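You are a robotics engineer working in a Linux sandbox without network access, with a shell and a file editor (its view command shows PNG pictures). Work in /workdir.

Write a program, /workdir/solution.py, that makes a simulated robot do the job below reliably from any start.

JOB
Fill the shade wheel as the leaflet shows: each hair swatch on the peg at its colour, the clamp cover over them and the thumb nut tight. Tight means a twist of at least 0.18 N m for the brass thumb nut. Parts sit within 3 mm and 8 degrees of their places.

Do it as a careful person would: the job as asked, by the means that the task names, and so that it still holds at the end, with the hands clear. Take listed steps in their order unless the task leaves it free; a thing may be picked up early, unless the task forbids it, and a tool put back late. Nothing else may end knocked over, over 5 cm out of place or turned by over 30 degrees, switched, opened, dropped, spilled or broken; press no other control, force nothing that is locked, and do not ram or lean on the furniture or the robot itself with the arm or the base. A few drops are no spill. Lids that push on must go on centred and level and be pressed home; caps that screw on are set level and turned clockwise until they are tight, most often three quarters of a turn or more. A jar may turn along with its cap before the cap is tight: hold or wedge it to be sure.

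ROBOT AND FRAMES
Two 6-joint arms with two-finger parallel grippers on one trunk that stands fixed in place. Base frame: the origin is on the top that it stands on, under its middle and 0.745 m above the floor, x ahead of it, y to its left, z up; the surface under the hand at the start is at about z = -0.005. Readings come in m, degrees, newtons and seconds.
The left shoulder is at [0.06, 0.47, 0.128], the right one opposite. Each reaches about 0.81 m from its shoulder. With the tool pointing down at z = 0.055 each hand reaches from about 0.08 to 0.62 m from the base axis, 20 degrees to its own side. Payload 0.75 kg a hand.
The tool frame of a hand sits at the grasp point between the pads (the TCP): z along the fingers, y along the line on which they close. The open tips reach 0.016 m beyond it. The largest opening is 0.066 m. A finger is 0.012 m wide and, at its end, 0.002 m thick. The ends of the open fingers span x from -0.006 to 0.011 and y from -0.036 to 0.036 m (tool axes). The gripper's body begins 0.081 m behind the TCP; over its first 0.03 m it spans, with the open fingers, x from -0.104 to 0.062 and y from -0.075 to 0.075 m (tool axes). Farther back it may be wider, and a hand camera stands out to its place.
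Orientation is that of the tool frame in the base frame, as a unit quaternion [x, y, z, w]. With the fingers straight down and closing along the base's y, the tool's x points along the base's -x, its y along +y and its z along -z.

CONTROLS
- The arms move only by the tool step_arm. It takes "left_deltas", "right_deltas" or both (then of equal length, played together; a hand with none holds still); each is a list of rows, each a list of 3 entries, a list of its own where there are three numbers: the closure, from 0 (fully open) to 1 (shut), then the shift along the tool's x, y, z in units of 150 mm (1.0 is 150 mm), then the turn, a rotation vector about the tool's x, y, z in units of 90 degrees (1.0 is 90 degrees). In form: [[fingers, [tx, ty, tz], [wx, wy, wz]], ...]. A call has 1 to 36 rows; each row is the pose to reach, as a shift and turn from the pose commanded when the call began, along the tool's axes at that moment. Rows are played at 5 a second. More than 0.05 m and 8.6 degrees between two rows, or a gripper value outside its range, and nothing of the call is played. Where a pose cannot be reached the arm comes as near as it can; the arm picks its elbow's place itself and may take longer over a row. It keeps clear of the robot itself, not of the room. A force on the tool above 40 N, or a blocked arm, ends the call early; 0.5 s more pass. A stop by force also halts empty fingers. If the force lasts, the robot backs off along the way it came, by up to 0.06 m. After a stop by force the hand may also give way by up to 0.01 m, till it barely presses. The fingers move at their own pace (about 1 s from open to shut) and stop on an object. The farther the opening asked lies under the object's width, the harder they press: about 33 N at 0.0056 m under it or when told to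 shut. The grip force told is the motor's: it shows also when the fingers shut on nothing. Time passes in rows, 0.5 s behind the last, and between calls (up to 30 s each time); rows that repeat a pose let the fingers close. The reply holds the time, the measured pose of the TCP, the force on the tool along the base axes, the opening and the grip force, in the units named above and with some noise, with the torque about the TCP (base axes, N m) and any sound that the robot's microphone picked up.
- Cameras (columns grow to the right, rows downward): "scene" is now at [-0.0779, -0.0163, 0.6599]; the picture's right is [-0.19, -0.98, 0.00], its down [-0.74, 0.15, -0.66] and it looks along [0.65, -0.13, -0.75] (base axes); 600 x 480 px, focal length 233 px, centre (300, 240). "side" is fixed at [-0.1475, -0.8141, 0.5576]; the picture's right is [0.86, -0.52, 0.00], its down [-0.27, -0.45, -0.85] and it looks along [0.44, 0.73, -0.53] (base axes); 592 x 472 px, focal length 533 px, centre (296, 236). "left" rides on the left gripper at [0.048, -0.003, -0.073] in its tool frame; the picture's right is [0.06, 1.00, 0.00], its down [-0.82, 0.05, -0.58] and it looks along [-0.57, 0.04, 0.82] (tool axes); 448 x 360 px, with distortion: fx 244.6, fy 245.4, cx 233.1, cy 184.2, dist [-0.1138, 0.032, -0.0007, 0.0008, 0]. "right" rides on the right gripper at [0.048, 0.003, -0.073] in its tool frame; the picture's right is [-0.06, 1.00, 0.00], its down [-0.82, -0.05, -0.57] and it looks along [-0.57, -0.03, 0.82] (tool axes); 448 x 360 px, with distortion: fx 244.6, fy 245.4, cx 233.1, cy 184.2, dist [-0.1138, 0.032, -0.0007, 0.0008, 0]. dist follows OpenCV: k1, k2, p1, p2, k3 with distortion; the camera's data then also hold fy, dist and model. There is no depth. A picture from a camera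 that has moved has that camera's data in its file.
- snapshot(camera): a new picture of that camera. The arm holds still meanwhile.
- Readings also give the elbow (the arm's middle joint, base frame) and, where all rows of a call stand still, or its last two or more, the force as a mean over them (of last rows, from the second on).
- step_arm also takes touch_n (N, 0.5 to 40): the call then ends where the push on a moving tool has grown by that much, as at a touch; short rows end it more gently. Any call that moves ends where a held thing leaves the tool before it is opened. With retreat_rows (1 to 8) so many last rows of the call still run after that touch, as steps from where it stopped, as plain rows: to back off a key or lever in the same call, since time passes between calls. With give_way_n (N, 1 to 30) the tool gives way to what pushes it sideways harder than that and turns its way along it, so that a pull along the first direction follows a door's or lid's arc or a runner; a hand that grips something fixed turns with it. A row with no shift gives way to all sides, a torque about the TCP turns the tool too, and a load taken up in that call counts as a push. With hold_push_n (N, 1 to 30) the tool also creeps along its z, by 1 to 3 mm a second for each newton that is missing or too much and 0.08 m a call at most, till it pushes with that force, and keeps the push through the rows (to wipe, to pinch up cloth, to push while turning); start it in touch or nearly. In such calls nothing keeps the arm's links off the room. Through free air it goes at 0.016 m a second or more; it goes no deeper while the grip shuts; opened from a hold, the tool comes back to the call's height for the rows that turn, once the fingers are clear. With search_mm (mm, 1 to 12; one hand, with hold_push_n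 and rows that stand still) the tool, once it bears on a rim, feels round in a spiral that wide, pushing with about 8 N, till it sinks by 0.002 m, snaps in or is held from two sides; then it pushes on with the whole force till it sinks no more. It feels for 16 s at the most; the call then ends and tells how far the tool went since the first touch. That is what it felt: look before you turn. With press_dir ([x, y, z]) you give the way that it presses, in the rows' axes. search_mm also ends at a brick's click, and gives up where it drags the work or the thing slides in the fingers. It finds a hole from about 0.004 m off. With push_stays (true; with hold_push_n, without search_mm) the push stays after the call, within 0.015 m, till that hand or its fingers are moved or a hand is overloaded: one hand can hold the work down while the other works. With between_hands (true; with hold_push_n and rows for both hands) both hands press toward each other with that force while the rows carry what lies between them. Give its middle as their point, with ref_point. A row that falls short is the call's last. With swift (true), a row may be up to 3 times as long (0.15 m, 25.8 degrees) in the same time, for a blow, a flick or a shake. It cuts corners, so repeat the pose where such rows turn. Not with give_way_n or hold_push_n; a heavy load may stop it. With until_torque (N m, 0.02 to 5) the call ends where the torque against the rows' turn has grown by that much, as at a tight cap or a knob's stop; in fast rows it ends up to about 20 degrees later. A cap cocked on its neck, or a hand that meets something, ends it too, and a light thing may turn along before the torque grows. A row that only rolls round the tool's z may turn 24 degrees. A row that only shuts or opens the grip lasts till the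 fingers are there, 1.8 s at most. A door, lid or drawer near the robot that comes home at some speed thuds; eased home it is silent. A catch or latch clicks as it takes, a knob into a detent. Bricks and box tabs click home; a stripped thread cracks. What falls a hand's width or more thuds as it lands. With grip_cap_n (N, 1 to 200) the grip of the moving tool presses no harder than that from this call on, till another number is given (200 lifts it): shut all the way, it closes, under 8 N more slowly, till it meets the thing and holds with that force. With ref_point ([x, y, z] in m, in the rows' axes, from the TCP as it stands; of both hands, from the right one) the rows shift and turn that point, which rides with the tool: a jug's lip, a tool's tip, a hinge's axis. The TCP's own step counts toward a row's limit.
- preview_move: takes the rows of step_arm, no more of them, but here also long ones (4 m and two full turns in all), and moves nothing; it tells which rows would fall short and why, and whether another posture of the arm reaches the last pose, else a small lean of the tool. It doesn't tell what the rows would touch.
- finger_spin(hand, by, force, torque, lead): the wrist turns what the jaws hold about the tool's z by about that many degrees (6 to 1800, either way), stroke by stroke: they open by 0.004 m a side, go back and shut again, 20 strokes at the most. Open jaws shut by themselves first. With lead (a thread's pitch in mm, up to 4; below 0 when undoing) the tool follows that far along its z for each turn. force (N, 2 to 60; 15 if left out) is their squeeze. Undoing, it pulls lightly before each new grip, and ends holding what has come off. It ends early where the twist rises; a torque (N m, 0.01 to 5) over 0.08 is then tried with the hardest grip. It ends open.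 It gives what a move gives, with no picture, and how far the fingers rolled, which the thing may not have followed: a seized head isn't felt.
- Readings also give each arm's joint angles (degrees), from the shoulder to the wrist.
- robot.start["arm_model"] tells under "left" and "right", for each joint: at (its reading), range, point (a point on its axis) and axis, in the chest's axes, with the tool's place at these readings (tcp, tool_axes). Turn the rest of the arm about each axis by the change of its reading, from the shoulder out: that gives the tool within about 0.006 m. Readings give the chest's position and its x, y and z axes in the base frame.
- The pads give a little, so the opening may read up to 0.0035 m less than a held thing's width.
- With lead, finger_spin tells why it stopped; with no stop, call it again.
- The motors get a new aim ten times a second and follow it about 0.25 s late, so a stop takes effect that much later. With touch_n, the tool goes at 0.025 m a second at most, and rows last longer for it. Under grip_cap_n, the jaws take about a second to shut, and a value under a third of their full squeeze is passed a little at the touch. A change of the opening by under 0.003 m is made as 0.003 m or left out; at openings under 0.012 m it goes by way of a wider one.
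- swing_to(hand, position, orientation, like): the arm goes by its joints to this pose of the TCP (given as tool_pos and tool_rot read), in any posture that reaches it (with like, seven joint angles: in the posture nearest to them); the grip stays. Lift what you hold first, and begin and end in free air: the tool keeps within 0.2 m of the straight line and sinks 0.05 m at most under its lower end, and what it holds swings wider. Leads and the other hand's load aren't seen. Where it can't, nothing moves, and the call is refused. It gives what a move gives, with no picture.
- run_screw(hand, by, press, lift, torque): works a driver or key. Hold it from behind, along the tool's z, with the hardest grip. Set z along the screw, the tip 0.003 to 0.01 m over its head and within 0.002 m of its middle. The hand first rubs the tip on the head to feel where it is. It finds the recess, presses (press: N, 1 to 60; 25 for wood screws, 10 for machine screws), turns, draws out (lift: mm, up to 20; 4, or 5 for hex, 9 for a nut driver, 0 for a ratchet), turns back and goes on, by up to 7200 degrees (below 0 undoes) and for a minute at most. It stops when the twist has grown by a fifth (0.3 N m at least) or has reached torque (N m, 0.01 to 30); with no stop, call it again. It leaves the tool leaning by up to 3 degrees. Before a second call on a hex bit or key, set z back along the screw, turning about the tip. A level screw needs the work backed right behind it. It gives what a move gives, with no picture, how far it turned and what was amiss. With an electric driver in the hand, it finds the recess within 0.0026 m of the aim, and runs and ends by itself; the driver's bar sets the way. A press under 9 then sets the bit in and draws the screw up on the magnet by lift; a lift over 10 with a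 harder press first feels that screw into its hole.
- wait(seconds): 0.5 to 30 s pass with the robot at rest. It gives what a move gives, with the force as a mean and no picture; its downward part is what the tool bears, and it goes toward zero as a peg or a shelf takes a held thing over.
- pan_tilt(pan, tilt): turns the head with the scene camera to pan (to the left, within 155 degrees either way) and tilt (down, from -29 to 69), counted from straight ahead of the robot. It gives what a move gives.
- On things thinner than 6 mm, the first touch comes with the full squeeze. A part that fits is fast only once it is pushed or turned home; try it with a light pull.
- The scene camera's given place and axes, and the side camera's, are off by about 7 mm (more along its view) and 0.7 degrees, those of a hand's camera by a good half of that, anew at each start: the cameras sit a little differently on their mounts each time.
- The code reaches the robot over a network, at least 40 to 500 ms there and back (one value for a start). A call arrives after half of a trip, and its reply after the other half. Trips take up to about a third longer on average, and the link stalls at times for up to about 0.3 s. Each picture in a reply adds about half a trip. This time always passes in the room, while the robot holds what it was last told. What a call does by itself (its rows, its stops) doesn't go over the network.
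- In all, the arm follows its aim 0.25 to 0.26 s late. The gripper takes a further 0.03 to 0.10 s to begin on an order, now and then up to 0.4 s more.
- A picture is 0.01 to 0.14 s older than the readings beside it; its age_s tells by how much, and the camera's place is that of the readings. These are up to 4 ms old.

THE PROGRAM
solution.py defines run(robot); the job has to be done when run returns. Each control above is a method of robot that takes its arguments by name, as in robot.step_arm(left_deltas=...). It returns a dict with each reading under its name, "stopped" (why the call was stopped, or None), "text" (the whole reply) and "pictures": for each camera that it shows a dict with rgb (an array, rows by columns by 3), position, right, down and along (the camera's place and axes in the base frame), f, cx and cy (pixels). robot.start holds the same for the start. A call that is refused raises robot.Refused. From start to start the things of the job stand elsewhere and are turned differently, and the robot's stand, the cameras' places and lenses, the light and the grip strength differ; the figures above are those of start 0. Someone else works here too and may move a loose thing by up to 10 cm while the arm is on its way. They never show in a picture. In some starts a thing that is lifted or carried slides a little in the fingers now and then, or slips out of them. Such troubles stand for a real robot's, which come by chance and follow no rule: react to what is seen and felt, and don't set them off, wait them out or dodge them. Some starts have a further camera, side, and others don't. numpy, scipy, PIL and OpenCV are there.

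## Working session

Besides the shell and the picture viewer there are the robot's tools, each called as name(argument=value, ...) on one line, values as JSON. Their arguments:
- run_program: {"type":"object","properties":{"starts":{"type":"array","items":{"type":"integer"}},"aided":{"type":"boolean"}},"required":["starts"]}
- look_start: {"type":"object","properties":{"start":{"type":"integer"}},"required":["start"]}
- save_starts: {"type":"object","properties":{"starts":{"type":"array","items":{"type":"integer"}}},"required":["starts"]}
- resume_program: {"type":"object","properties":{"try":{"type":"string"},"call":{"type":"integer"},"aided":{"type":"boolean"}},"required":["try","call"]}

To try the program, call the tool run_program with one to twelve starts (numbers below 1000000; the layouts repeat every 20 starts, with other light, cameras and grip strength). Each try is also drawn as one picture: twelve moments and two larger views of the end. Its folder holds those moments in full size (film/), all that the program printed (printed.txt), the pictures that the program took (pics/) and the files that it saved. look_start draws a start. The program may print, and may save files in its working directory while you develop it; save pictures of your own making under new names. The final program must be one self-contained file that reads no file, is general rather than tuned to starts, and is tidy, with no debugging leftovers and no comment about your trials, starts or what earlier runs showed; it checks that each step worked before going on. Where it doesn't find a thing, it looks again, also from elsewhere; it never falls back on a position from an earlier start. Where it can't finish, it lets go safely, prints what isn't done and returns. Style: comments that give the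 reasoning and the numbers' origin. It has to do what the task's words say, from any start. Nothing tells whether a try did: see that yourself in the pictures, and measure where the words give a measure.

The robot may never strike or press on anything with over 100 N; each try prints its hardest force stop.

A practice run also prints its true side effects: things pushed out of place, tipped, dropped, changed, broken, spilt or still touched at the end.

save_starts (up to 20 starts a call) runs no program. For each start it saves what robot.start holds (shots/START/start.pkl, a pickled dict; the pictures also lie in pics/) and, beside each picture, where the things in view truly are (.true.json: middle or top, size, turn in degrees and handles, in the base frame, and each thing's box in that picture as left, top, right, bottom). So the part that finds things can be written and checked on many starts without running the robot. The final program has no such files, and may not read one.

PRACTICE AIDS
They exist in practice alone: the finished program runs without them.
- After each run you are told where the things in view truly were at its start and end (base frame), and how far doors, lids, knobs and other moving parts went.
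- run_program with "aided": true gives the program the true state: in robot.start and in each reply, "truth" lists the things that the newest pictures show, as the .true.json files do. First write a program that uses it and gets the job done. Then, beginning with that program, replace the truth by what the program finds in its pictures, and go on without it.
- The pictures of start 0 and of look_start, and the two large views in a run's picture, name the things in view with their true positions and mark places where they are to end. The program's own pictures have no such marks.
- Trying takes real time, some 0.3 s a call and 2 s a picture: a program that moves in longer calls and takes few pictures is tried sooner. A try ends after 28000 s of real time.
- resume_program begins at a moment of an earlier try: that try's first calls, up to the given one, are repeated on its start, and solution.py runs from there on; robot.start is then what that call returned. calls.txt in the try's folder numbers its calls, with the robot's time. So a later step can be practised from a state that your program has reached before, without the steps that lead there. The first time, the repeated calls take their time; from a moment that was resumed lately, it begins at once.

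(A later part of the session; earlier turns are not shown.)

View /workdir/runs/003_start0/film.png

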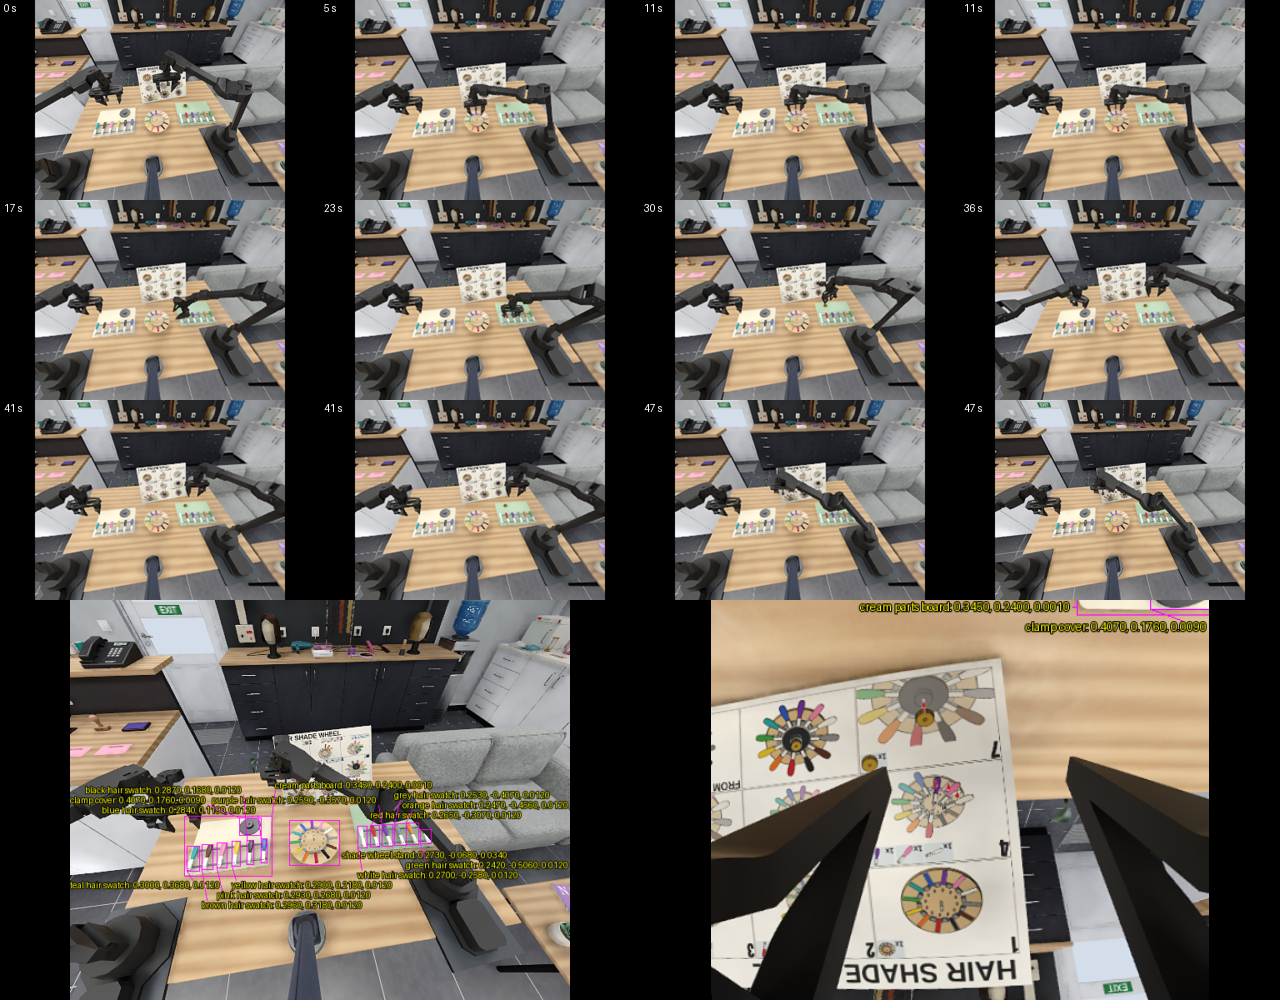

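```bash
cd /workdir; cat > mont.py <<'E'
import sys
from PIL import Image, ImageDraw
def mont(files,out,cols=2,scale=2,crop=None):
    ims=[Image.open(f).convert('RGB') if isinstance(f,str) else Image.fromarray(f) for f in files]
    if crop: ims=[i.crop(crop) for i in ims]
    w,h=int(ims[0].width*scale),int(ims[0].height*scale)
    rows=(len(ims)+cols-1)//cols
    im=Image.new('RGB',(w*cols,h*rows))
    for k,i in enumerate(ims):
        i=i.resize((w,h),Image.LANCZOS)
        if isinstance(files[k],str): ImageDraw.Draw(i).text((2,2),files[k].split('/')[-1],fill=(255,0,0))
        im.paste(i,((k%cols)*w,(k//cols)*h))
    im.save(out)
if __name__=='__main__':
    mont(sys.argv[4:],sys.argv[1],int(sys.argv[2]),float(sys.argv[3]))
E
P=runs/003_start0/pics; python3 mont.py v/a.png 2 2 $P/003_right.png $P/005_right.png $P/008_right.png $P/014_right.png;python3 mont.py v/b.png 2 2 $P/017_right.png $P/020_right.png $P/026_right.png $P/029_right.png; python3 mont.py v/c.png 2 2 $P/033_right.png $P/039_left.png $P/041_left.png $P/047_right.png
```

```text
(no output)
```

View /workdir/v/a.png

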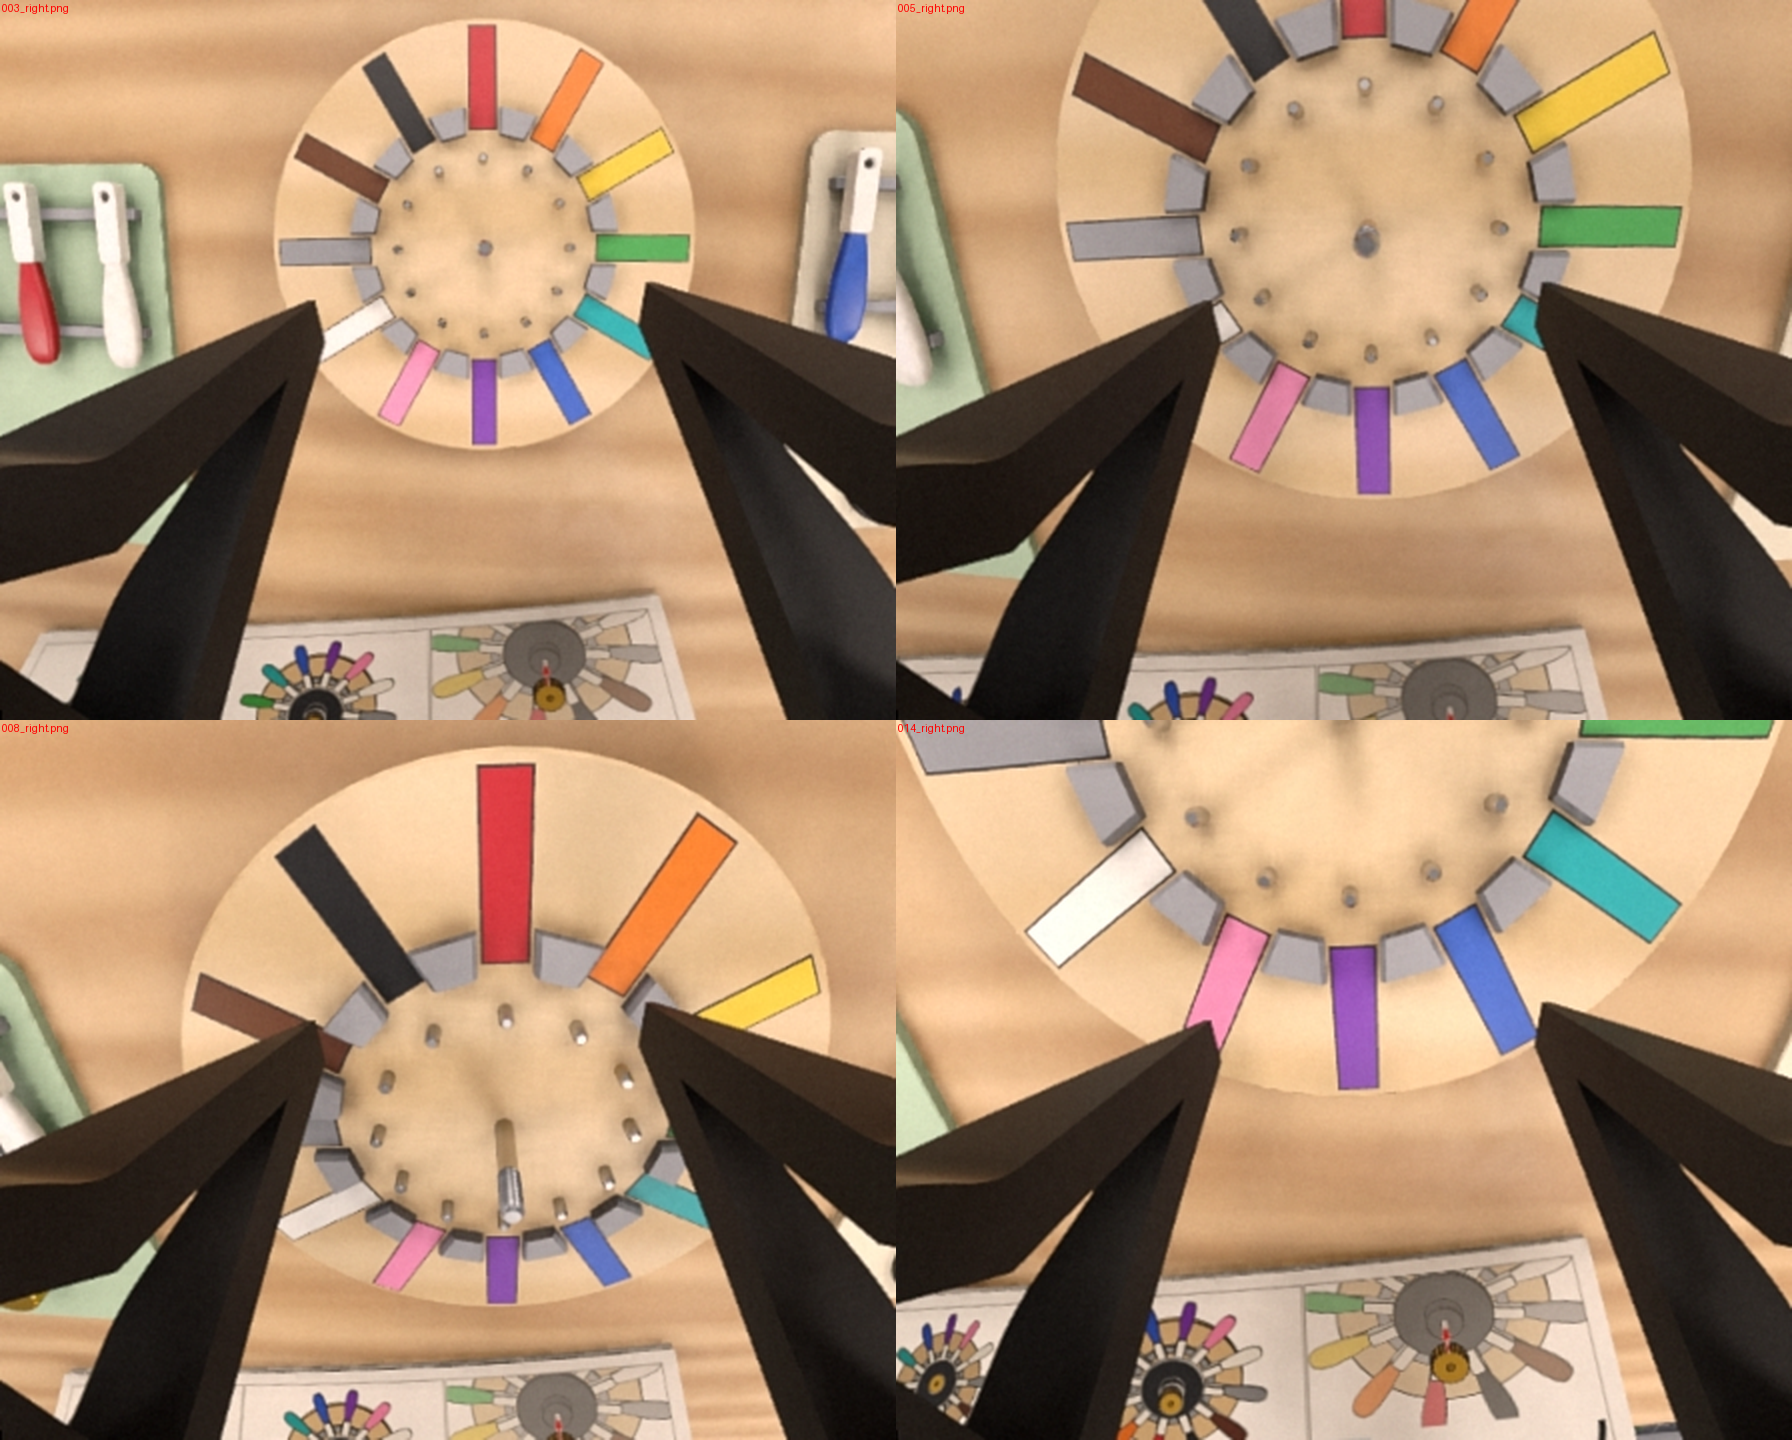

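View /workdir/v/b.png

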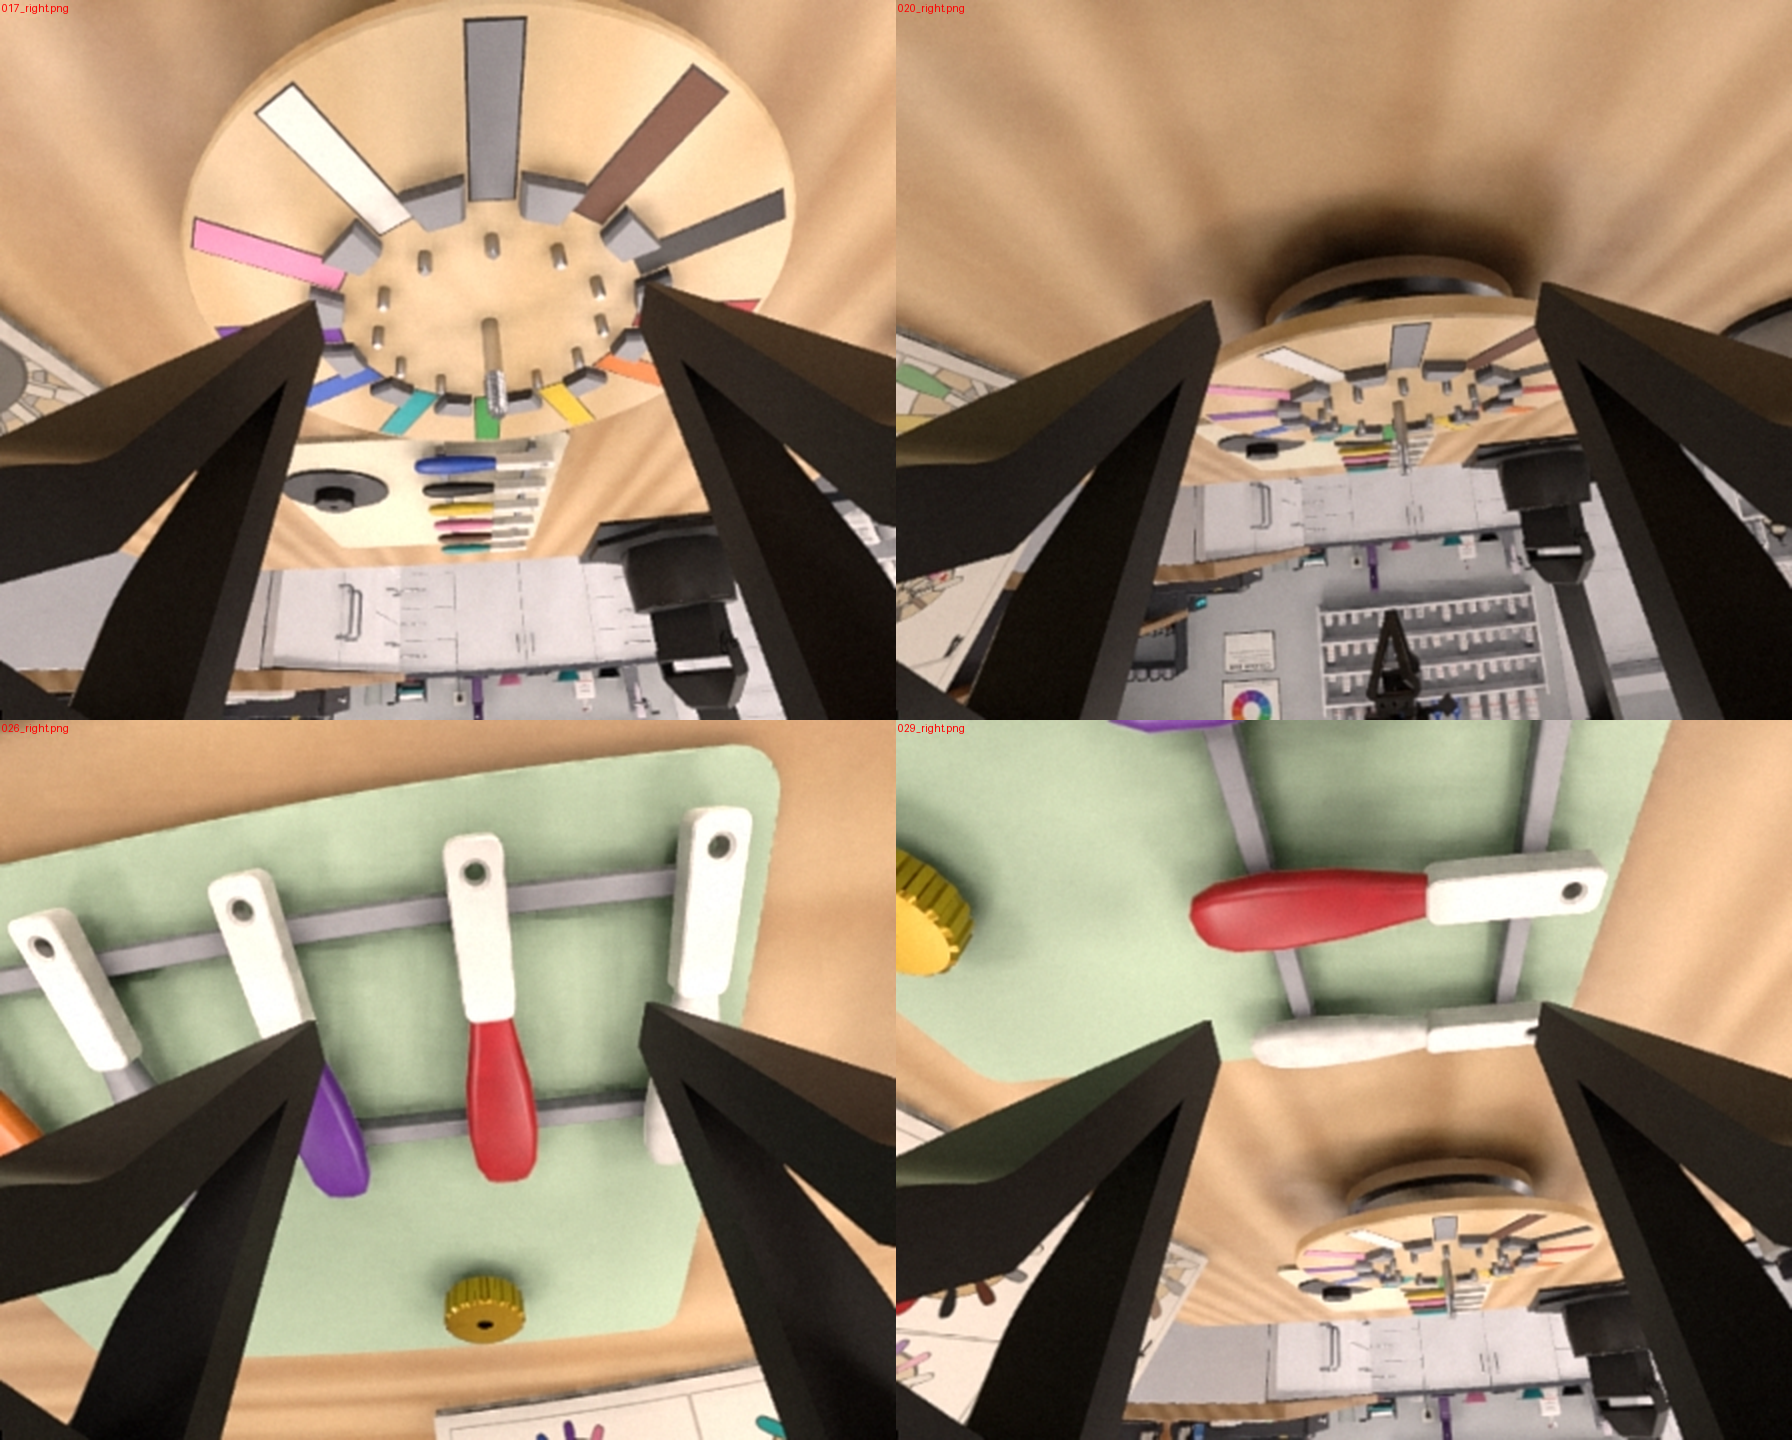

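View /workdir/v/c.png

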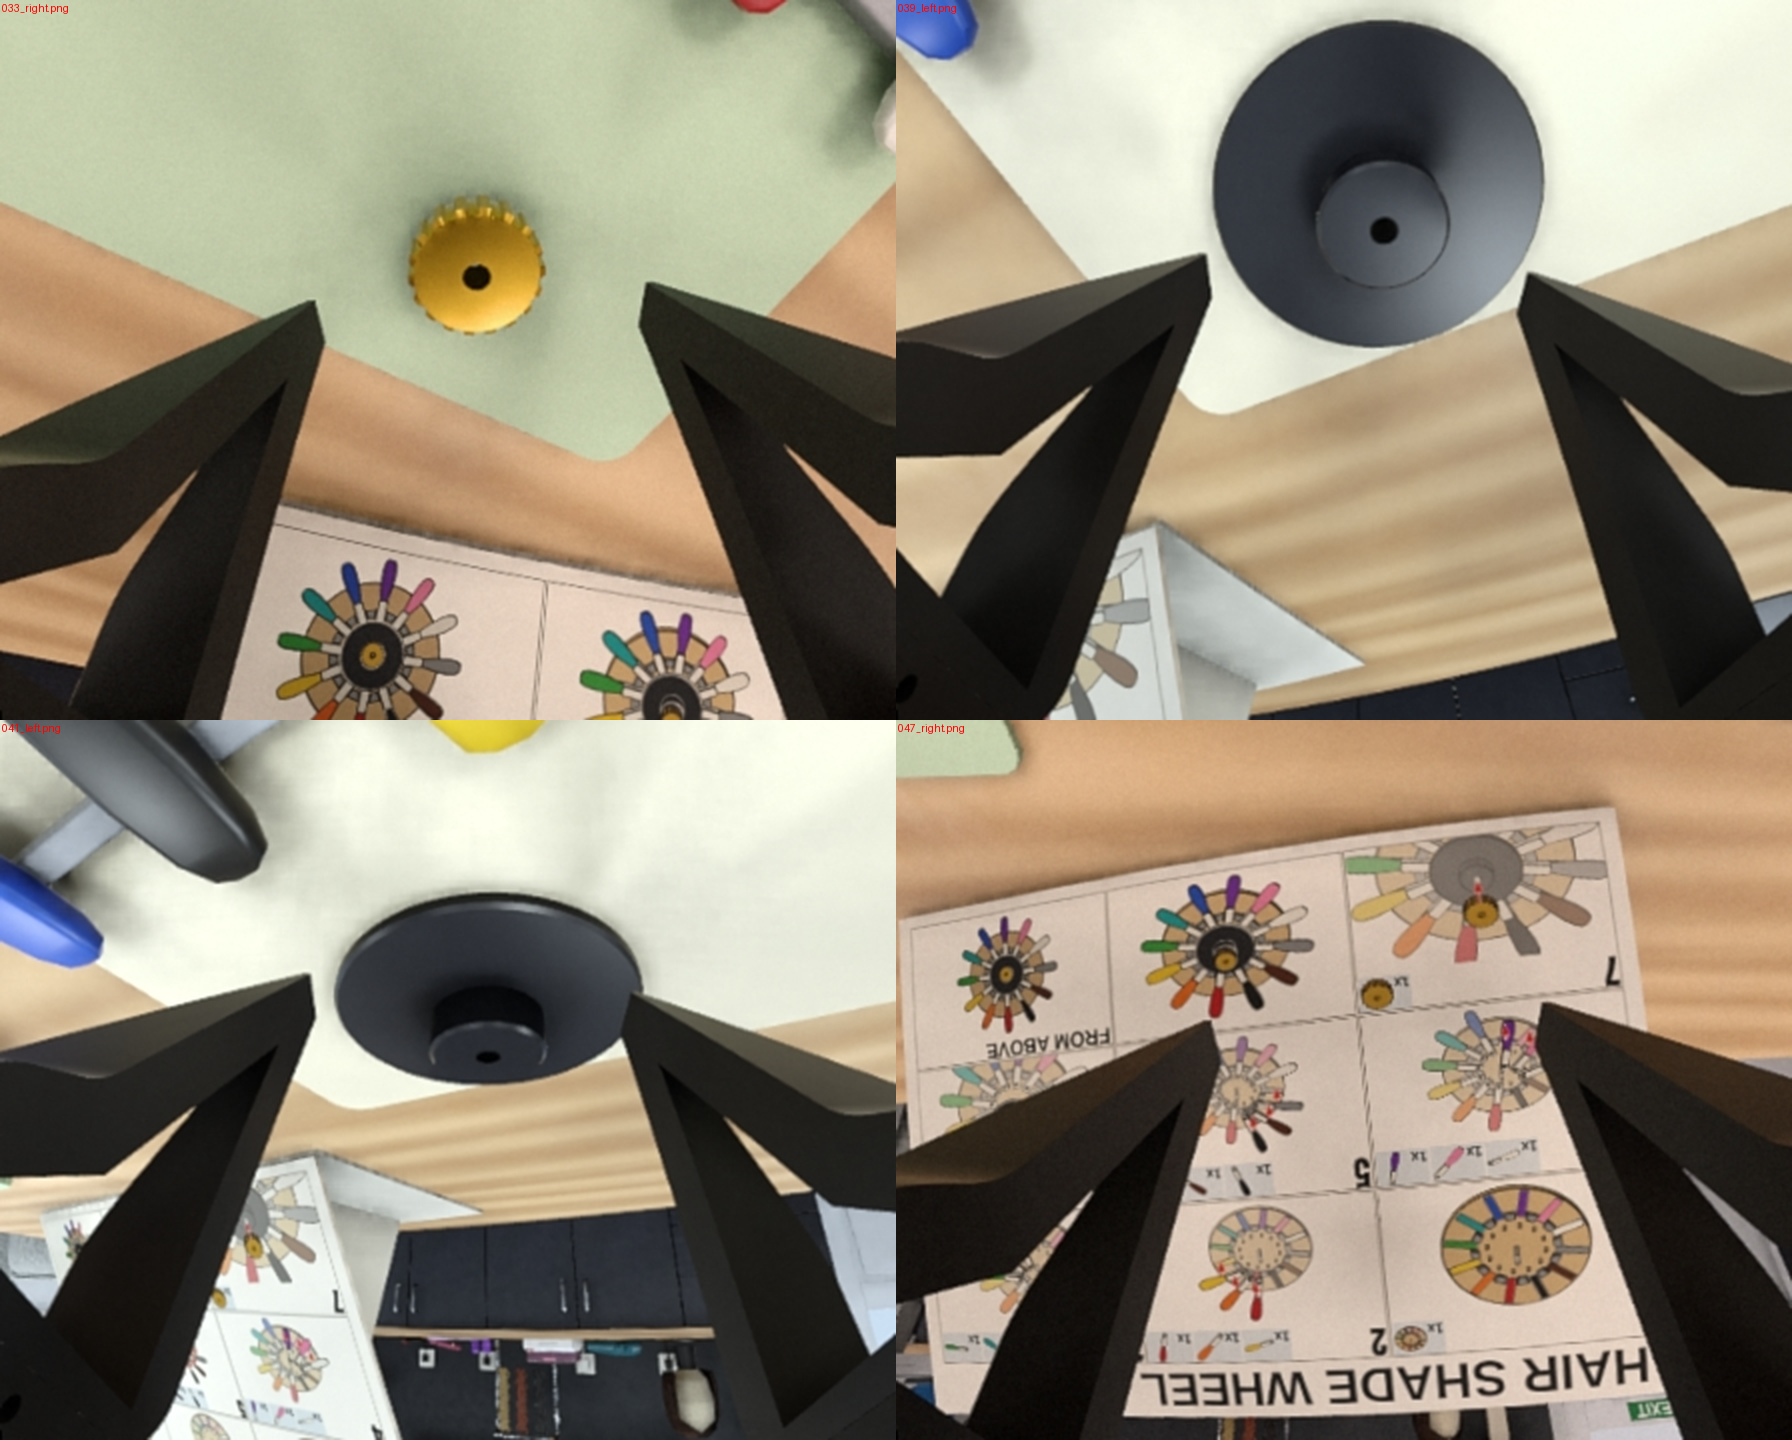

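```bash
cd /workdir; cat > solution.py <<'E'
import numpy as np, pickle, os, time
from scipy.spatial.transform import Rotation as Rot

def down(yaw, tilt=0):
    R0=np.array([[-1,0,0],[0,1,0],[0,0,-1.]])
    return Rot.from_euler('z',yaw,degrees=True).as_matrix()@R0@Rot.from_euler('y',tilt,degrees=True).as_matrix()
LOG=[]
class B:
    def __init__(s,robot):
        s.r=robot; s.last=robot.start; s.g={'left':0,'right':0}
        s.cmd={h:s.pose(h) for h in s.g}
    def pose(s,h):
        return np.array(s.last[h+'_tool_pos']),Rot.from_quat(s.last[h+'_tool_rot']).as_matrix()
    def go(s,h,p,R,n=None,hold=0,**k):
        p=np.array(p)
        p0,R0=s.cmd[h]
        d=R0.T@(np.array(p)-p0); w=Rot.from_matrix(R0.T@R).as_rotvec(degrees=True)
        n=n or int(max(2,np.ceil(np.linalg.norm(d)/0.03),np.ceil(np.linalg.norm(w)/8)))
        rows=[[s.g[h],list(d*i/n/0.15),list(w*i/n/90)] for i in list(range(1,n+1))+[n]*hold]
        s.last=s.r.step_arm(**{h+'_deltas':rows},**k)
        s.cmd[h]=(p,R)
        p1,R1=s.pose(h)
        LOG.append(('go',h,s.cmd[h],s.last))
        print('go',h,np.round(p,4),'err',np.round((p1-p)*1000,1),np.round(Rot.from_matrix(R1@R.T).as_rotvec(degrees=True),2),s.last['stopped'],s.last[h+'_joint angles'],s.last[h+'_contact_force'],s.last[h+'_opening'])
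    def snap(s,c):
        r=s.r.snapshot(camera=c)
        LOG.append(('snap',c,r,s.last))
        return r
def run(robot):
    b=B(robot)
    LOG.append(('start',robot.start))
    T={t['name']:t for t in robot.start['truth']}
    W=np.array(T['shade wheel stand']['centre'])
    b.go('left',[0.3,0.3,0.2],down(0))
    rng=np.random.default_rng(0)
    p=np.array([W[0]+0.01,W[1],0.115]);R=down(0,10)
    b.go('right',p,R); b.snap('right')
    for ax in range(3):
        for sg in (1,-1):
            for i in range(8):
                p=p.copy();p[ax]+=sg*0.002
                b.go('right',p,R); b.snap('right')
    b.last=robot.wait(seconds=5); print(b.last['right_tool_pos']); b.snap('right')
    for i in range(25):
        p=np.array([W[0],W[1],0.135])+rng.uniform(-0.025,0.025,3)
        R=down(rng.uniform(-90,180),rng.uniform(-10,20))
        w=Rot.from_matrix(b.cmd['right'][1].T@R).magnitude()
        if w>2: b.go('right',p,down(45))
        b.go('right',p,R,hold=2); b.snap('right')
    b.go('right',p,down(45))
    for g in (0.3,0.6,0.8,1):
        b.g['right']=g
        b.go('right',p,down(45),hold=3); b.snap('right')
    a=np.radians(-109)
    P=lambda a,z:[W[0]+0.078*np.cos(a),W[1]+0.078*np.sin(a),z]
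    b.go('right',P(a,0.08),down(71)); b.snap('right')
    b.go('right',P(a,0.03),down(71),n=10,touch_n=4); print(b.last['text']); b.snap('right')
    b.go('right',P(a+0.35,0.03),down(71),n=10,hold_push_n=4); print(b.last['text']); r=b.snap('right'); print(r['truth'][0])
    b.go('right',P(a+0.35,0.1),down(71)); r=b.snap('right');print(r['truth'][0])
    pickle.dump(LOG,open('log.pkl','wb'))
E
```

```text
(no output)
```

run_program(starts=[0], aided=true)

```text
start 0: the program ran to its end; ended at 194 s after 176 calls; force stops 0; side effects: none; picture: runs/004_start0/film.png
truly, at the start (base frame, m): shade wheel stand middle [0.273, -0.068, 0.034], turned 86.0 degrees; red hair swatch middle [0.265, -0.307, 0.012], turned -7.0 degrees; orange hair swatch middle [0.247, -0.456, 0.012], turned -7.0 degrees; yellow hair swatch middle [0.29, 0.218, 0.012], turned -4.0 degrees; green hair swatch middle [0.242, -0.506, 0.012], turned -7.0 degrees; teal hair swatch middle [0.3, 0.368, 0.012], turned -4.0 degrees; blue hair swatch middle [0.284, 0.119, 0.012], turned -4.0 degrees; purple hair swatch middle [0.259, -0.357, 0.012], turned -7.0 degrees; pink hair swatch middle [0.293, 0.268, 0.012], turned -4.0 degrees; white hair swatch middle [0.27, -0.258, 0.012], turned -7.0 degrees; grey hair swatch middle [0.253, -0.407, 0.012], turned -7.0 degrees; brown hair swatch middle [0.296, 0.318, 0.012], turned -4.0 degrees; black hair swatch middle [0.287, 0.168, 0.012], turned -4.0 degrees; clamp cover middle [0.407, 0.176, 0.009], turned -94.0 degrees; brass thumb nut middle [0.381, -0.336, 0.009], turned -97.0 degrees; cream parts board middle [0.345, 0.24, 0.001], turned -94.0 degrees
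truly, at the end (base frame, m): shade wheel stand middle [0.273, -0.068, 0.034], turned 86.0 degrees; red hair swatch middle [0.265, -0.307, 0.012], turned -7.0 degrees; orange hair swatch middle [0.247, -0.456, 0.012], turned -7.0 degrees; yellow hair swatch middle [0.29, 0.218, 0.012], turned -4.0 degrees; green hair swatch middle [0.242, -0.506, 0.012], turned -7.0 degrees; teal hair swatch middle [0.3, 0.368, 0.012], turned -4.0 degrees; blue hair swatch middle [0.284, 0.119, 0.012], turned -4.0 degrees; purple hair swatch middle [0.259, -0.357, 0.012], turned -7.0 degrees; pink hair swatch middle [0.293, 0.268, 0.012], turned -4.0 degrees; white hair swatch middle [0.27, -0.258, 0.012], turned -7.0 degrees; grey hair swatch middle [0.253, -0.407, 0.012], turned -7.0 degrees; brown hair swatch middle [0.296, 0.318, 0.012], turned -4.0 degrees; black hair swatch middle [0.287, 0.168, 0.012], turned -4.0 degrees; clamp cover middle [0.407, 0.176, 0.009], turned -94.0 degrees; brass thumb nut middle [0.381, -0.336, 0.009], turned -97.0 degrees; cream parts board middle [0.345, 0.24, 0.001], turned -94.0 degrees
 as far along as the tool got [60.4, 11.1, 0.0, 108.1, -0.2, 60.9, -10.5] [-3.4, -4.4, -2.8] 0.0
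time_s: 188.9
left_tool_pos: [0.3021, 0.2982, 0.198]
left_tool_rot: [-0.001, 1.0, 0.001, -0.003]
left_contact_force: [3.4, -3.9, 3.5]
left_ft_torque: [0.23, 0.26, -0.01]
left_opening: 0.066
left_finger_force: 0.1
left_joint angles: [35.3, -11.1, 0.0, 108.1, 0.1, 83.4, 35.4]
left_elbow: [0.0599, 0.47, 0.4339]
right_tool_pos: [0.2474, -0.1419, 0.0651]
right_tool_rot: [-0.58, 0.815, -0.002, 0.0]
right_contact_force: [-3.4, -4.4, -2.8]
right_ft_torque: [0.27, -0.22, 0.0]
right_opening: 0.0
right_finger_force: 25.6
right_joint angles: [60.4, 11.1, 0.0, 108.1, -0.2, 60.9, -10.5]
right_elbow: [0.1168, -0.3691, 0.4108]
right joints allow a turn about the tool's z of: [180.0, -160.0]
chest position: [0.0001, -0.0001, 0.1282]
chest axes: [[1.0, 0.0, 0.0], [0.0, 1.0, 0.0], [0.0, 0.0, 1.0]]
head pan, tilt: [-11.2, 48.6]
stopped in row 6 (right hand): the force on the tool changed by as much as was asked; the commanded pose now lies on the row's line, as far along as the tool got
go right [ 0.2744 -0.146   0.03  ] err [-4.7 -0.4 23.7] [0.41 0.01 0.04] None [56.9, 13.2, 0.0, 107.5, 0.3, 59.0, -14.3] [-11.6, -11.7, 8.2] 0.0
time_s: 191.8
left_tool_pos: [0.3021, 0.2982, 0.198]
left_tool_rot: [-0.001, 1.0, 0.001, -0.003]
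left_contact_force: [3.4, -4.3, 4.3]
left_ft_torque: [0.23, 0.23, 0.03]
left_opening: 0.066
left_finger_force: 0.1
left_joint angles: [35.3, -11.1, 0.0, 108.1, 0.1, 83.4, 35.4]
left_elbow: [0.0599, 0.47, 0.4339]
right_tool_pos: [0.2697, -0.1464, 0.0537]
right_tool_rot: [-0.581, 0.814, 0.003, 0.002]
right_contact_force: [-11.6, -11.7, 8.2]
right_ft_torque: [-0.48, 0.29, -0.03]
right_opening: 0.0
right_finger_force: 25.7
right_joint angles: [56.9, 13.2, 0.0, 107.5, 0.3, 59.0, -14.3]
right_elbow: [0.129, -0.3639, 0.4069]
right joints allow a turn about the tool's z of: [190.0, -160.0]
chest position: [0.0001, -0.0001, 0.1282]
chest axes: [[1.0, 0.0, 0.0001], [0.0, 1.0, 0.0], [-0.0001, 0.0, 1.0]]
head pan, tilt: [-11.2, 48.6]
{'name': 'shade wheel stand', 'centre': [0.273, -0.068, 0.034], 'size': [0.184, 0.184, 0.078], 'yaw': 86.0, 'tilt': 0, 'foot_top_z': [-0.005, 0.073]}
go right [ 0.2744 -0.146   0.1   ] err [-2.1 -3.5  4.4] [-1.17  0.85 -0.22] None [56.4, 9.9, 0.0, 101.5, 0.1, 70.1, -14.5] [-1.8, -1.3, -10.1] 0.0
{'name': 'shade wheel stand', 'centre': [0.273, -0.068, 0.034], 'size': [0.184, 0.184, 0.078], 'yaw': 86.0, 'tilt': 0, 'foot_top_z': [-0.005, 0.073]}
```

```bash
cd /workdir; cut -c1-200 runs/004_start0/printed.txt | grep ^go | sed -n '1,52p;76,95p' | sed 's/go right//; s/None//'; ls runs/004_start0/pics/*right.png | tail -8 | xargs python3 mont.py v/a.png 4 1
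```

```text
go left [0.3 0.3 0.2] err [ 1.4 -2.5 -2.5] [0.46 0.69 0.23]  [35.5, -10.8, 0.0, 107.9, 0.1, 83.9, 35.7] [11.0, -9.1, 4.3] 0.066
 [ 0.283 -0.068  0.115] err [ 1.9 -1.2  8.1] [ 0.35 -0.71  0.08]  [57.2, 24.9, 0.0, 75.7, 8.1, 84.3, 56.0] [2.9, 3.8, 7.3] 0.066
 [ 0.285 -0.068  0.115] err [-0.2 -1.2  5. ] [ 0.11 -0.48 -0.01]  [57.2, 25.3, 0.0, 75.7, 8.1, 84.3, 56.0] [-1.0, -2.8, 3.3] 0.066
 [ 0.287 -0.068  0.115] err [-1.4 -1.5  1.7] [-0.24 -0.24 -0.09]  [57.1, 25.7, 0.0, 75.7, 8.1, 84.3, 55.9] [-10.8, -17.0, -3.8] 0.066
 [ 0.289 -0.068  0.115] err [-1.2 -1.1  2.3] [-0.12 -0.36 -0.1 ]  [56.9, 25.9, 0.0, 75.2, 8.1, 84.4, 55.8] [-11.6, -18.2, -4.0] 0.066
 [ 0.291 -0.068  0.115] err [-1.8 -1.4  2.1] [-0.13 -0.36 -0.22]  [56.7, 26.0, 0.0, 75.0, 8.1, 84.5, 55.6] [-11.9, -16.4, -4.1] 0.066
 [ 0.293 -0.068  0.115] err [-1.5 -0.6  2.8] [-0.02 -0.36 -0.23]  [56.5, 26.3, 0.0, 74.4, 8.1, 84.7, 55.5] [-11.7, -16.8, -5.2] 0.066
 [ 0.295 -0.068  0.115] err [-1.5 -0.9  2.2] [-0.02 -0.36 -0.23]  [56.3, 26.5, 0.0, 74.3, 8.1, 84.7, 55.3] [-9.9, -13.1, -3.2] 0.066
 [ 0.297 -0.068  0.115] err [-1.6 -1.   1.8] [-0.02 -0.24 -0.23]  [56.1, 26.8, 0.0, 73.8, 8.1, 84.9, 55.1] [-12.8, -16.7, -4.9] 0.066
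 [ 0.299 -0.068  0.115] err [-1.4 -1.   0.8] [-0.12 -0.24 -0.1 ]  [55.9, 27.1, 0.0, 73.6, 8.2, 85.0, 54.9] [-12.1, -17.6, -4.9] 0.066
 [ 0.297 -0.068  0.115] err [ 0.6 -1.   0.8] [-0.12 -0.24 -0.1 ]  [55.9, 27.1, 0.0, 73.6, 8.2, 85.0, 54.9] [-4.3, -7.6, -0.6] 0.066
 [ 0.295 -0.068  0.115] err [ 1.7 -0.3  0.9] [-0.12 -0.24 -0.1 ]  [56.0, 27.1, 0.0, 73.6, 8.2, 85.0, 54.9] [1.4, 1.3, 1.3] 0.066
 [ 0.293 -0.068  0.115] err [2.8 0.1 0.8] [-0.12 -0.24 -0.1 ]  [56.1, 27.1, 0.0, 73.6, 8.2, 85.0, 55.1] [5.8, 9.5, 5.3] 0.066
 [ 0.291 -0.068  0.115] err [ 2.8  0.6 -0.2] [-0.35 -0.13 -0.08]  [56.4, 27.1, 0.0, 73.8, 8.2, 84.9, 55.3] [7.5, 10.7, 5.3] 0.066
 [ 0.289 -0.068  0.115] err [ 2.4  0.1 -2.6] [-0.47 -0.02 -0.07]  [56.6, 27.1, 0.0, 74.3, 8.2, 84.7, 55.5] [9.0, 11.7, 4.5] 0.066
 [ 0.287 -0.068  0.115] err [ 2.4 -0.4 -4.9] [-0.81  0.21 -0.04]  [56.8, 27.1, 0.0, 74.7, 8.2, 84.5, 55.6] [10.1, 13.5, 3.2] 0.066
 [ 0.285 -0.068  0.115] err [ 1.6  0.1 -6.7] [-1.04  0.21 -0.02]  [57.1, 27.1, 0.0, 75.0, 8.2, 84.4, 55.9] [10.2, 15.2, 4.2] 0.066
 [ 0.283 -0.068  0.115] err [ 1.8 -0.1 -8. ] [-1.04  0.33 -0.02]  [57.3, 27.1, 0.0, 75.3, 8.2, 84.2, 56.0] [11.3, 14.9, 2.0] 0.066
 [ 0.283 -0.066  0.115] err [ 0.8 -1.3 -8.1] [-1.15  0.33 -0.01]  [57.4, 27.1, 0.0, 75.3, 8.2, 84.2, 56.2] [7.0, 7.7, -0.5] 0.066
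 [ 0.283 -0.064  0.115] err [ 0.3 -3.  -8.2] [-1.15  0.33 -0.01]  [57.5, 27.1, 0.0, 75.3, 8.2, 84.2, 56.3] [0.9, 0.9, -3.2] 0.066
 [ 0.283 -0.062  0.115] err [-0.2 -3.  -6.2] [-1.04  0.21 -0.02]  [57.7, 27.1, 0.0, 75.0, 8.2, 84.3, 56.5] [-6.4, -10.8, -6.5] 0.066
 [ 0.283 -0.06   0.115] err [ 0.2 -2.  -2.2] [-0.47 -0.13 -0.07]  [57.8, 27.1, 0.0, 74.2, 8.2, 84.6, 56.7] [-8.9, -13.9, -6.0] 0.066
 [ 0.283 -0.058  0.115] err [-0.  -2.7 -0.5] [-0.35 -0.24 -0.08]  [57.9, 27.1, 0.0, 73.8, 8.2, 84.7, 56.8] [-9.4, -15.8, -4.9] 0.066
 [ 0.283 -0.056  0.115] err [ 0.4 -2.3  2.6] [-0.12 -0.36 -0.1 ]  [58.0, 27.2, 0.0, 73.0, 8.2, 85.0, 57.0] [-11.0, -18.4, -4.8] 0.066
 [ 0.283 -0.054  0.115] err [ 1.6 -2.1  2.1] [-0.01 -0.36 -0.11]  [58.1, 27.7, 0.0, 72.3, 8.2, 85.2, 57.1] [-12.4, -18.6, -4.8] 0.066
 [ 0.283 -0.052  0.115] err [ 0.3 -2.   2.5] [-0.12 -0.36 -0.1 ]  [58.3, 28.0, 0.0, 71.8, 8.2, 85.5, 57.4] [-11.4, -18.5, -5.4] 0.066
 [ 0.283 -0.054  0.115] err [ 0.3 -0.   2.5] [-0.12 -0.36 -0.1 ]  [58.3, 27.9, 0.0, 71.8, 8.2, 85.5, 57.4] [-3.6, -6.8, -0.5] 0.066
 [ 0.283 -0.056  0.115] err [0.5 0.4 1.2] [-0.34 -0.36  0.03]  [58.2, 27.9, 0.0, 72.0, 8.2, 85.5, 57.3] [5.7, 10.7, 5.7] 0.066
 [ 0.283 -0.058  0.115] err [ 0.8  1.  -0.9] [-0.47 -0.13 -0.07]  [58.1, 27.9, 0.0, 72.5, 8.2, 85.3, 57.1] [6.4, 12.0, 4.6] 0.066
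 [ 0.283 -0.06   0.115] err [ 0.4  1.2 -3.7] [-0.7  -0.02 -0.05]  [58.0, 27.9, 0.0, 73.0, 8.2, 85.1, 57.0] [9.0, 15.5, 3.6] 0.066
 [ 0.283 -0.062  0.115] err [ 0.3  0.9 -6.6] [-1.05  0.33 -0.14]  [57.9, 27.9, 0.0, 73.7, 8.2, 84.9, 56.8] [9.9, 17.0, 2.7] 0.066
 [ 0.283 -0.064  0.115] err [ -0.2   0.8 -10. ] [-1.39  0.44 -0.11]  [57.8, 27.9, 0.0, 74.4, 8.2, 84.6, 56.6] [12.0, 20.1, 1.1] 0.066
 [ 0.283 -0.066  0.115] err [ -0.7   0.4 -10.1] [-1.39  0.44 -0.11]  [57.7, 27.5, 0.0, 75.1, 8.2, 84.4, 56.5] [11.6, 19.7, 1.1] 0.066
 [ 0.283 -0.068  0.115] err [ -0.2   0.7 -10. ] [-1.39  0.44 -0.11]  [57.5, 27.3, 0.0, 75.5, 8.2, 84.2, 56.3] [12.3, 19.8, 2.6] 0.066
 [ 0.283 -0.068  0.117] err [  0.3   0.5 -11.5] [-1.39  0.44 -0.11]  [57.4, 27.2, 0.0, 75.5, 8.2, 84.2, 56.3] [7.5, 11.9, -2.4] 0.066
 [ 0.283 -0.068  0.119] err [ -0.   -0.2 -12.8] [-1.49  0.55  0.02]  [57.4, 27.1, 0.0, 75.5, 8.2, 84.4, 56.3] [4.1, 8.6, -5.4] 0.066
 [ 0.283 -0.068  0.121] err [ -0.6  -1.3 -14.4] [-1.72  0.67  0.04]  [57.4, 27.1, 0.0, 75.5, 8.2, 84.8, 56.3] [1.1, 2.3, -7.1] 0.066
 [ 0.283 -0.068  0.123] err [ -1.1  -1.7 -15.4] [-1.72  0.79  0.04]  [57.4, 27.0, 0.0, 75.5, 8.2, 85.0, 56.3] [-0.5, -1.8, -9.3] 0.066
 [ 0.283 -0.068  0.125] err [ -1.   -1.5 -15.3] [-1.72  0.79  0.04]  [57.4, 27.0, 0.0, 75.1, 8.2, 85.4, 56.3] [-2.1, -2.1, -9.5] 0.066
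 [ 0.283 -0.068  0.127] err [ -0.8  -1.6 -13.6] [-1.61  0.79  0.03]  [57.4, 26.7, 0.0, 74.8, 8.2, 85.8, 56.4] [1.4, 3.2, -6.2] 0.066
 [ 0.283 -0.068  0.129] err [ -0.9  -1.4 -14. ] [-1.71  0.79  0.15]  [57.4, 26.7, 0.0, 74.5, 8.2, 86.2, 56.4] [-2.5, -2.4, -8.9] 0.066
 [ 0.283 -0.068  0.131] err [ -1.   -1.5 -14.8] [-1.71  0.79  0.15]  [57.4, 26.7, 0.0, 74.3, 8.2, 86.5, 56.4] [-3.0, -1.9, -9.8] 0.066
 [ 0.283 -0.068  0.129] err [ -0.6  -1.3 -12.1] [-1.71  0.79  0.15]  [57.4, 26.7, 0.0, 74.2, 8.2, 86.5, 56.4] [3.8, 6.3, -4.2] 0.066
 [ 0.283 -0.068  0.127] err [ -0.2  -0.4 -10.1] [-1.49  0.55  0.02]  [57.4, 26.7, 0.0, 74.2, 8.2, 86.2, 56.4] [7.6, 12.1, -1.5] 0.066
 [ 0.283 -0.068  0.125] err [ 0.1  0.1 -8.2] [-1.27  0.44 -0.  ]  [57.4, 26.7, 0.0, 74.2, 8.2, 86.0, 56.4] [9.7, 14.9, 2.2] 0.066
 [ 0.283 -0.068  0.123] err [ 0.5  1.  -6.5] [-1.04  0.44 -0.02]  [57.4, 26.7, 0.0, 74.2, 8.2, 85.8, 56.4] [9.2, 14.1, 2.3] 0.066
 [ 0.283 -0.068  0.121] err [ 0.7  1.2 -5.9] [-1.04  0.33 -0.02]  [57.4, 26.7, 0.0, 74.4, 8.2, 85.3, 56.4] [11.1, 16.4, 3.1] 0.066
 [ 0.283 -0.068  0.119] err [ 0.9  1.2 -5.5] [-0.81  0.21 -0.04]  [57.4, 26.7, 0.0, 74.7, 8.2, 84.9, 56.4] [10.3, 15.5, 2.6] 0.066
 [ 0.283 -0.068  0.117] err [ 0.8  0.4 -5.8] [-0.93  0.33 -0.15]  [57.4, 26.7, 0.0, 75.2, 8.2, 84.6, 56.4] [9.7, 15.3, 3.3] 0.066
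 [ 0.283 -0.068  0.115] err [ 0.4  0.3 -6. ] [-0.93  0.21 -0.15]  [57.4, 26.7, 0.0, 75.6, 8.2, 84.1, 56.3] [10.8, 16.0, 3.0] 0.066
 [ 0.2798 -0.0795  0.112 ] err [ 1.6  0.1 -7.1] [-0.93  0.52  0.18]  [56.6, 14.2, 0.0, 96.4, 10.2, 59.4, 137.5] [10.9, 14.7, 1.2] 0.066
 [ 0.2936 -0.0627  0.1465] err [ 0.1 -2.5  1.9] [ 0.26 -0.02 -0.48]  [60.0, 22.3, 0.0, 74.4, 0.1, 83.2, 15.4] [-9.3, -18.7, -6.4] 0.066
 [ 0.2959 -0.0856  0.1586] err [ 0.6  2.  -8.5] [-0.96  0.19  0.15]  [65.1, 20.5, 0.0, 78.1, -15.1, 83.7, -83.6] [9.4, 19.5, 2.8] 0.066
 [ 0.272  -0.0814  0.1501] err [ 0.6  1.5 -7.7] [-1.    0.38  0.05]  [60.6, 18.7, 0.0, 81.1, 1.8, 81.4, -99.1] [9.4, 18.0, 3.5] 0.066
 [ 0.2749 -0.0709  0.1566] err [ 0.2 -2.1  1.5] [ 0.13 -0.32  0.03]  [61.6, 18.8, 0.0, 78.0, -0.2, 83.1, 16.5] [-9.5, -17.8, -6.0] 0.066
 [ 0.2749 -0.0709  0.1566] err [ 2.   1.  -8.2] [-0.99  0.44  0.3 ]  [58.0, 14.6, 0.0, 86.8, 8.5, 71.0, 134.6] [10.7, 16.6, 2.6] 0.066
 [ 0.2787 -0.0916  0.146 ] err [ 0.4  1.1 -6.7] [-1.06  0.42  0.3 ]  [56.6, 11.1, 0.0, 93.6, 8.3, 66.5, 139.2] [10.2, 16.2, 2.0] 0.066
 [ 0.2736 -0.0465  0.1133] err [-0.  -2.   3.2] [ 0.04 -0.11 -0.48]  [63.2, 24.5, 0.0, 77.1, -0.1, 78.5, 18.7] [-9.0, -17.6, -4.5] 0.066
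 [ 0.2736 -0.0465  0.1133] err [-1.6 -0.9 -8.2] [-1.18 -0.02  0.  ]  [60.3, 24.5, 0.0, 79.7, 7.4, 75.2, -78.6] [-5.5, -7.9, -7.4] 0.066
 [ 0.2652 -0.0715  0.1583] err [  1.1  -0.1 -12.9] [-1.22  0.7   0.2 ]  [62.6, 18.1, 0.0, 81.3, 0.0, 79.8, 0.6] [2.9, 4.0, -6.0] 0.066
 [ 0.2652 -0.0715  0.1583] err [-0.8 -2.1 -0.9] [-0.32 -0.13  0.65]  [62.8, 18.1, 0.0, 79.2, -0.2, 83.1, 17.2] [-5.9, -13.8, -7.3] 0.066
 [ 0.2652 -0.0715  0.1583] err [-0.7 -2.1 -0.8] [-0.36 -0.03  0.03]  [62.8, 18.1, 0.0, 79.1, -0.2, 83.2, 17.7] [-5.2, -9.6, -3.7] 0.046
 [ 0.2652 -0.0715  0.1583] err [-0.7 -2.1 -0.8] [-0.36 -0.03  0.03]  [62.8, 18.1, 0.0, 79.1, -0.2, 83.2, 17.7] [-5.1, -10.3, -3.7] 0.026
 [ 0.2652 -0.0715  0.1583] err [-0.6 -2.2 -0.7] [-0.36 -0.03  0.03]  [62.8, 18.1, 0.0, 79.1, -0.2, 83.2, 17.7] [-5.5, -10.1, -4.5] 0.013
 [ 0.2652 -0.0715  0.1583] err [-0.6 -2.2 -0.7] [-0.36 -0.03  0.03]  [62.8, 18.1, 0.0, 79.1, -0.2, 83.2, 17.7] [-4.6, -9.6, -4.3] 0.0
 [ 0.2476 -0.1418  0.08  ] err [ 0.3  1.7 -5.7] [-0.93  0.32 -0.12]  [60.4, 11.1, 0.0, 106.0, -0.2, 63.9, -10.4] [8.1, 14.5, -0.9] 0.0
 [ 0.2476 -0.1418  0.03  ] err [-0.2 -0.1 35.1] [-0.19 -0.13 -0.12] stopped in row 6 (right hand): the force on the tool changed by as much as was asked; the commanded pose now lies on the row
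 [ 0.2744 -0.146   0.03  ] err [-4.7 -0.4 23.7] [0.41 0.01 0.04]  [56.9, 13.2, 0.0, 107.5, 0.3, 59.0, -14.3] [-11.6, -11.7, 8.2] 0.0
 [ 0.2744 -0.146   0.1   ] err [-2.1 -3.5  4.4] [-1.17  0.85 -0.22]  [56.4, 9.9, 0.0, 101.5, 0.1, 70.1, -14.5] [-1.8, -1.3, -10.1] 0.0
```

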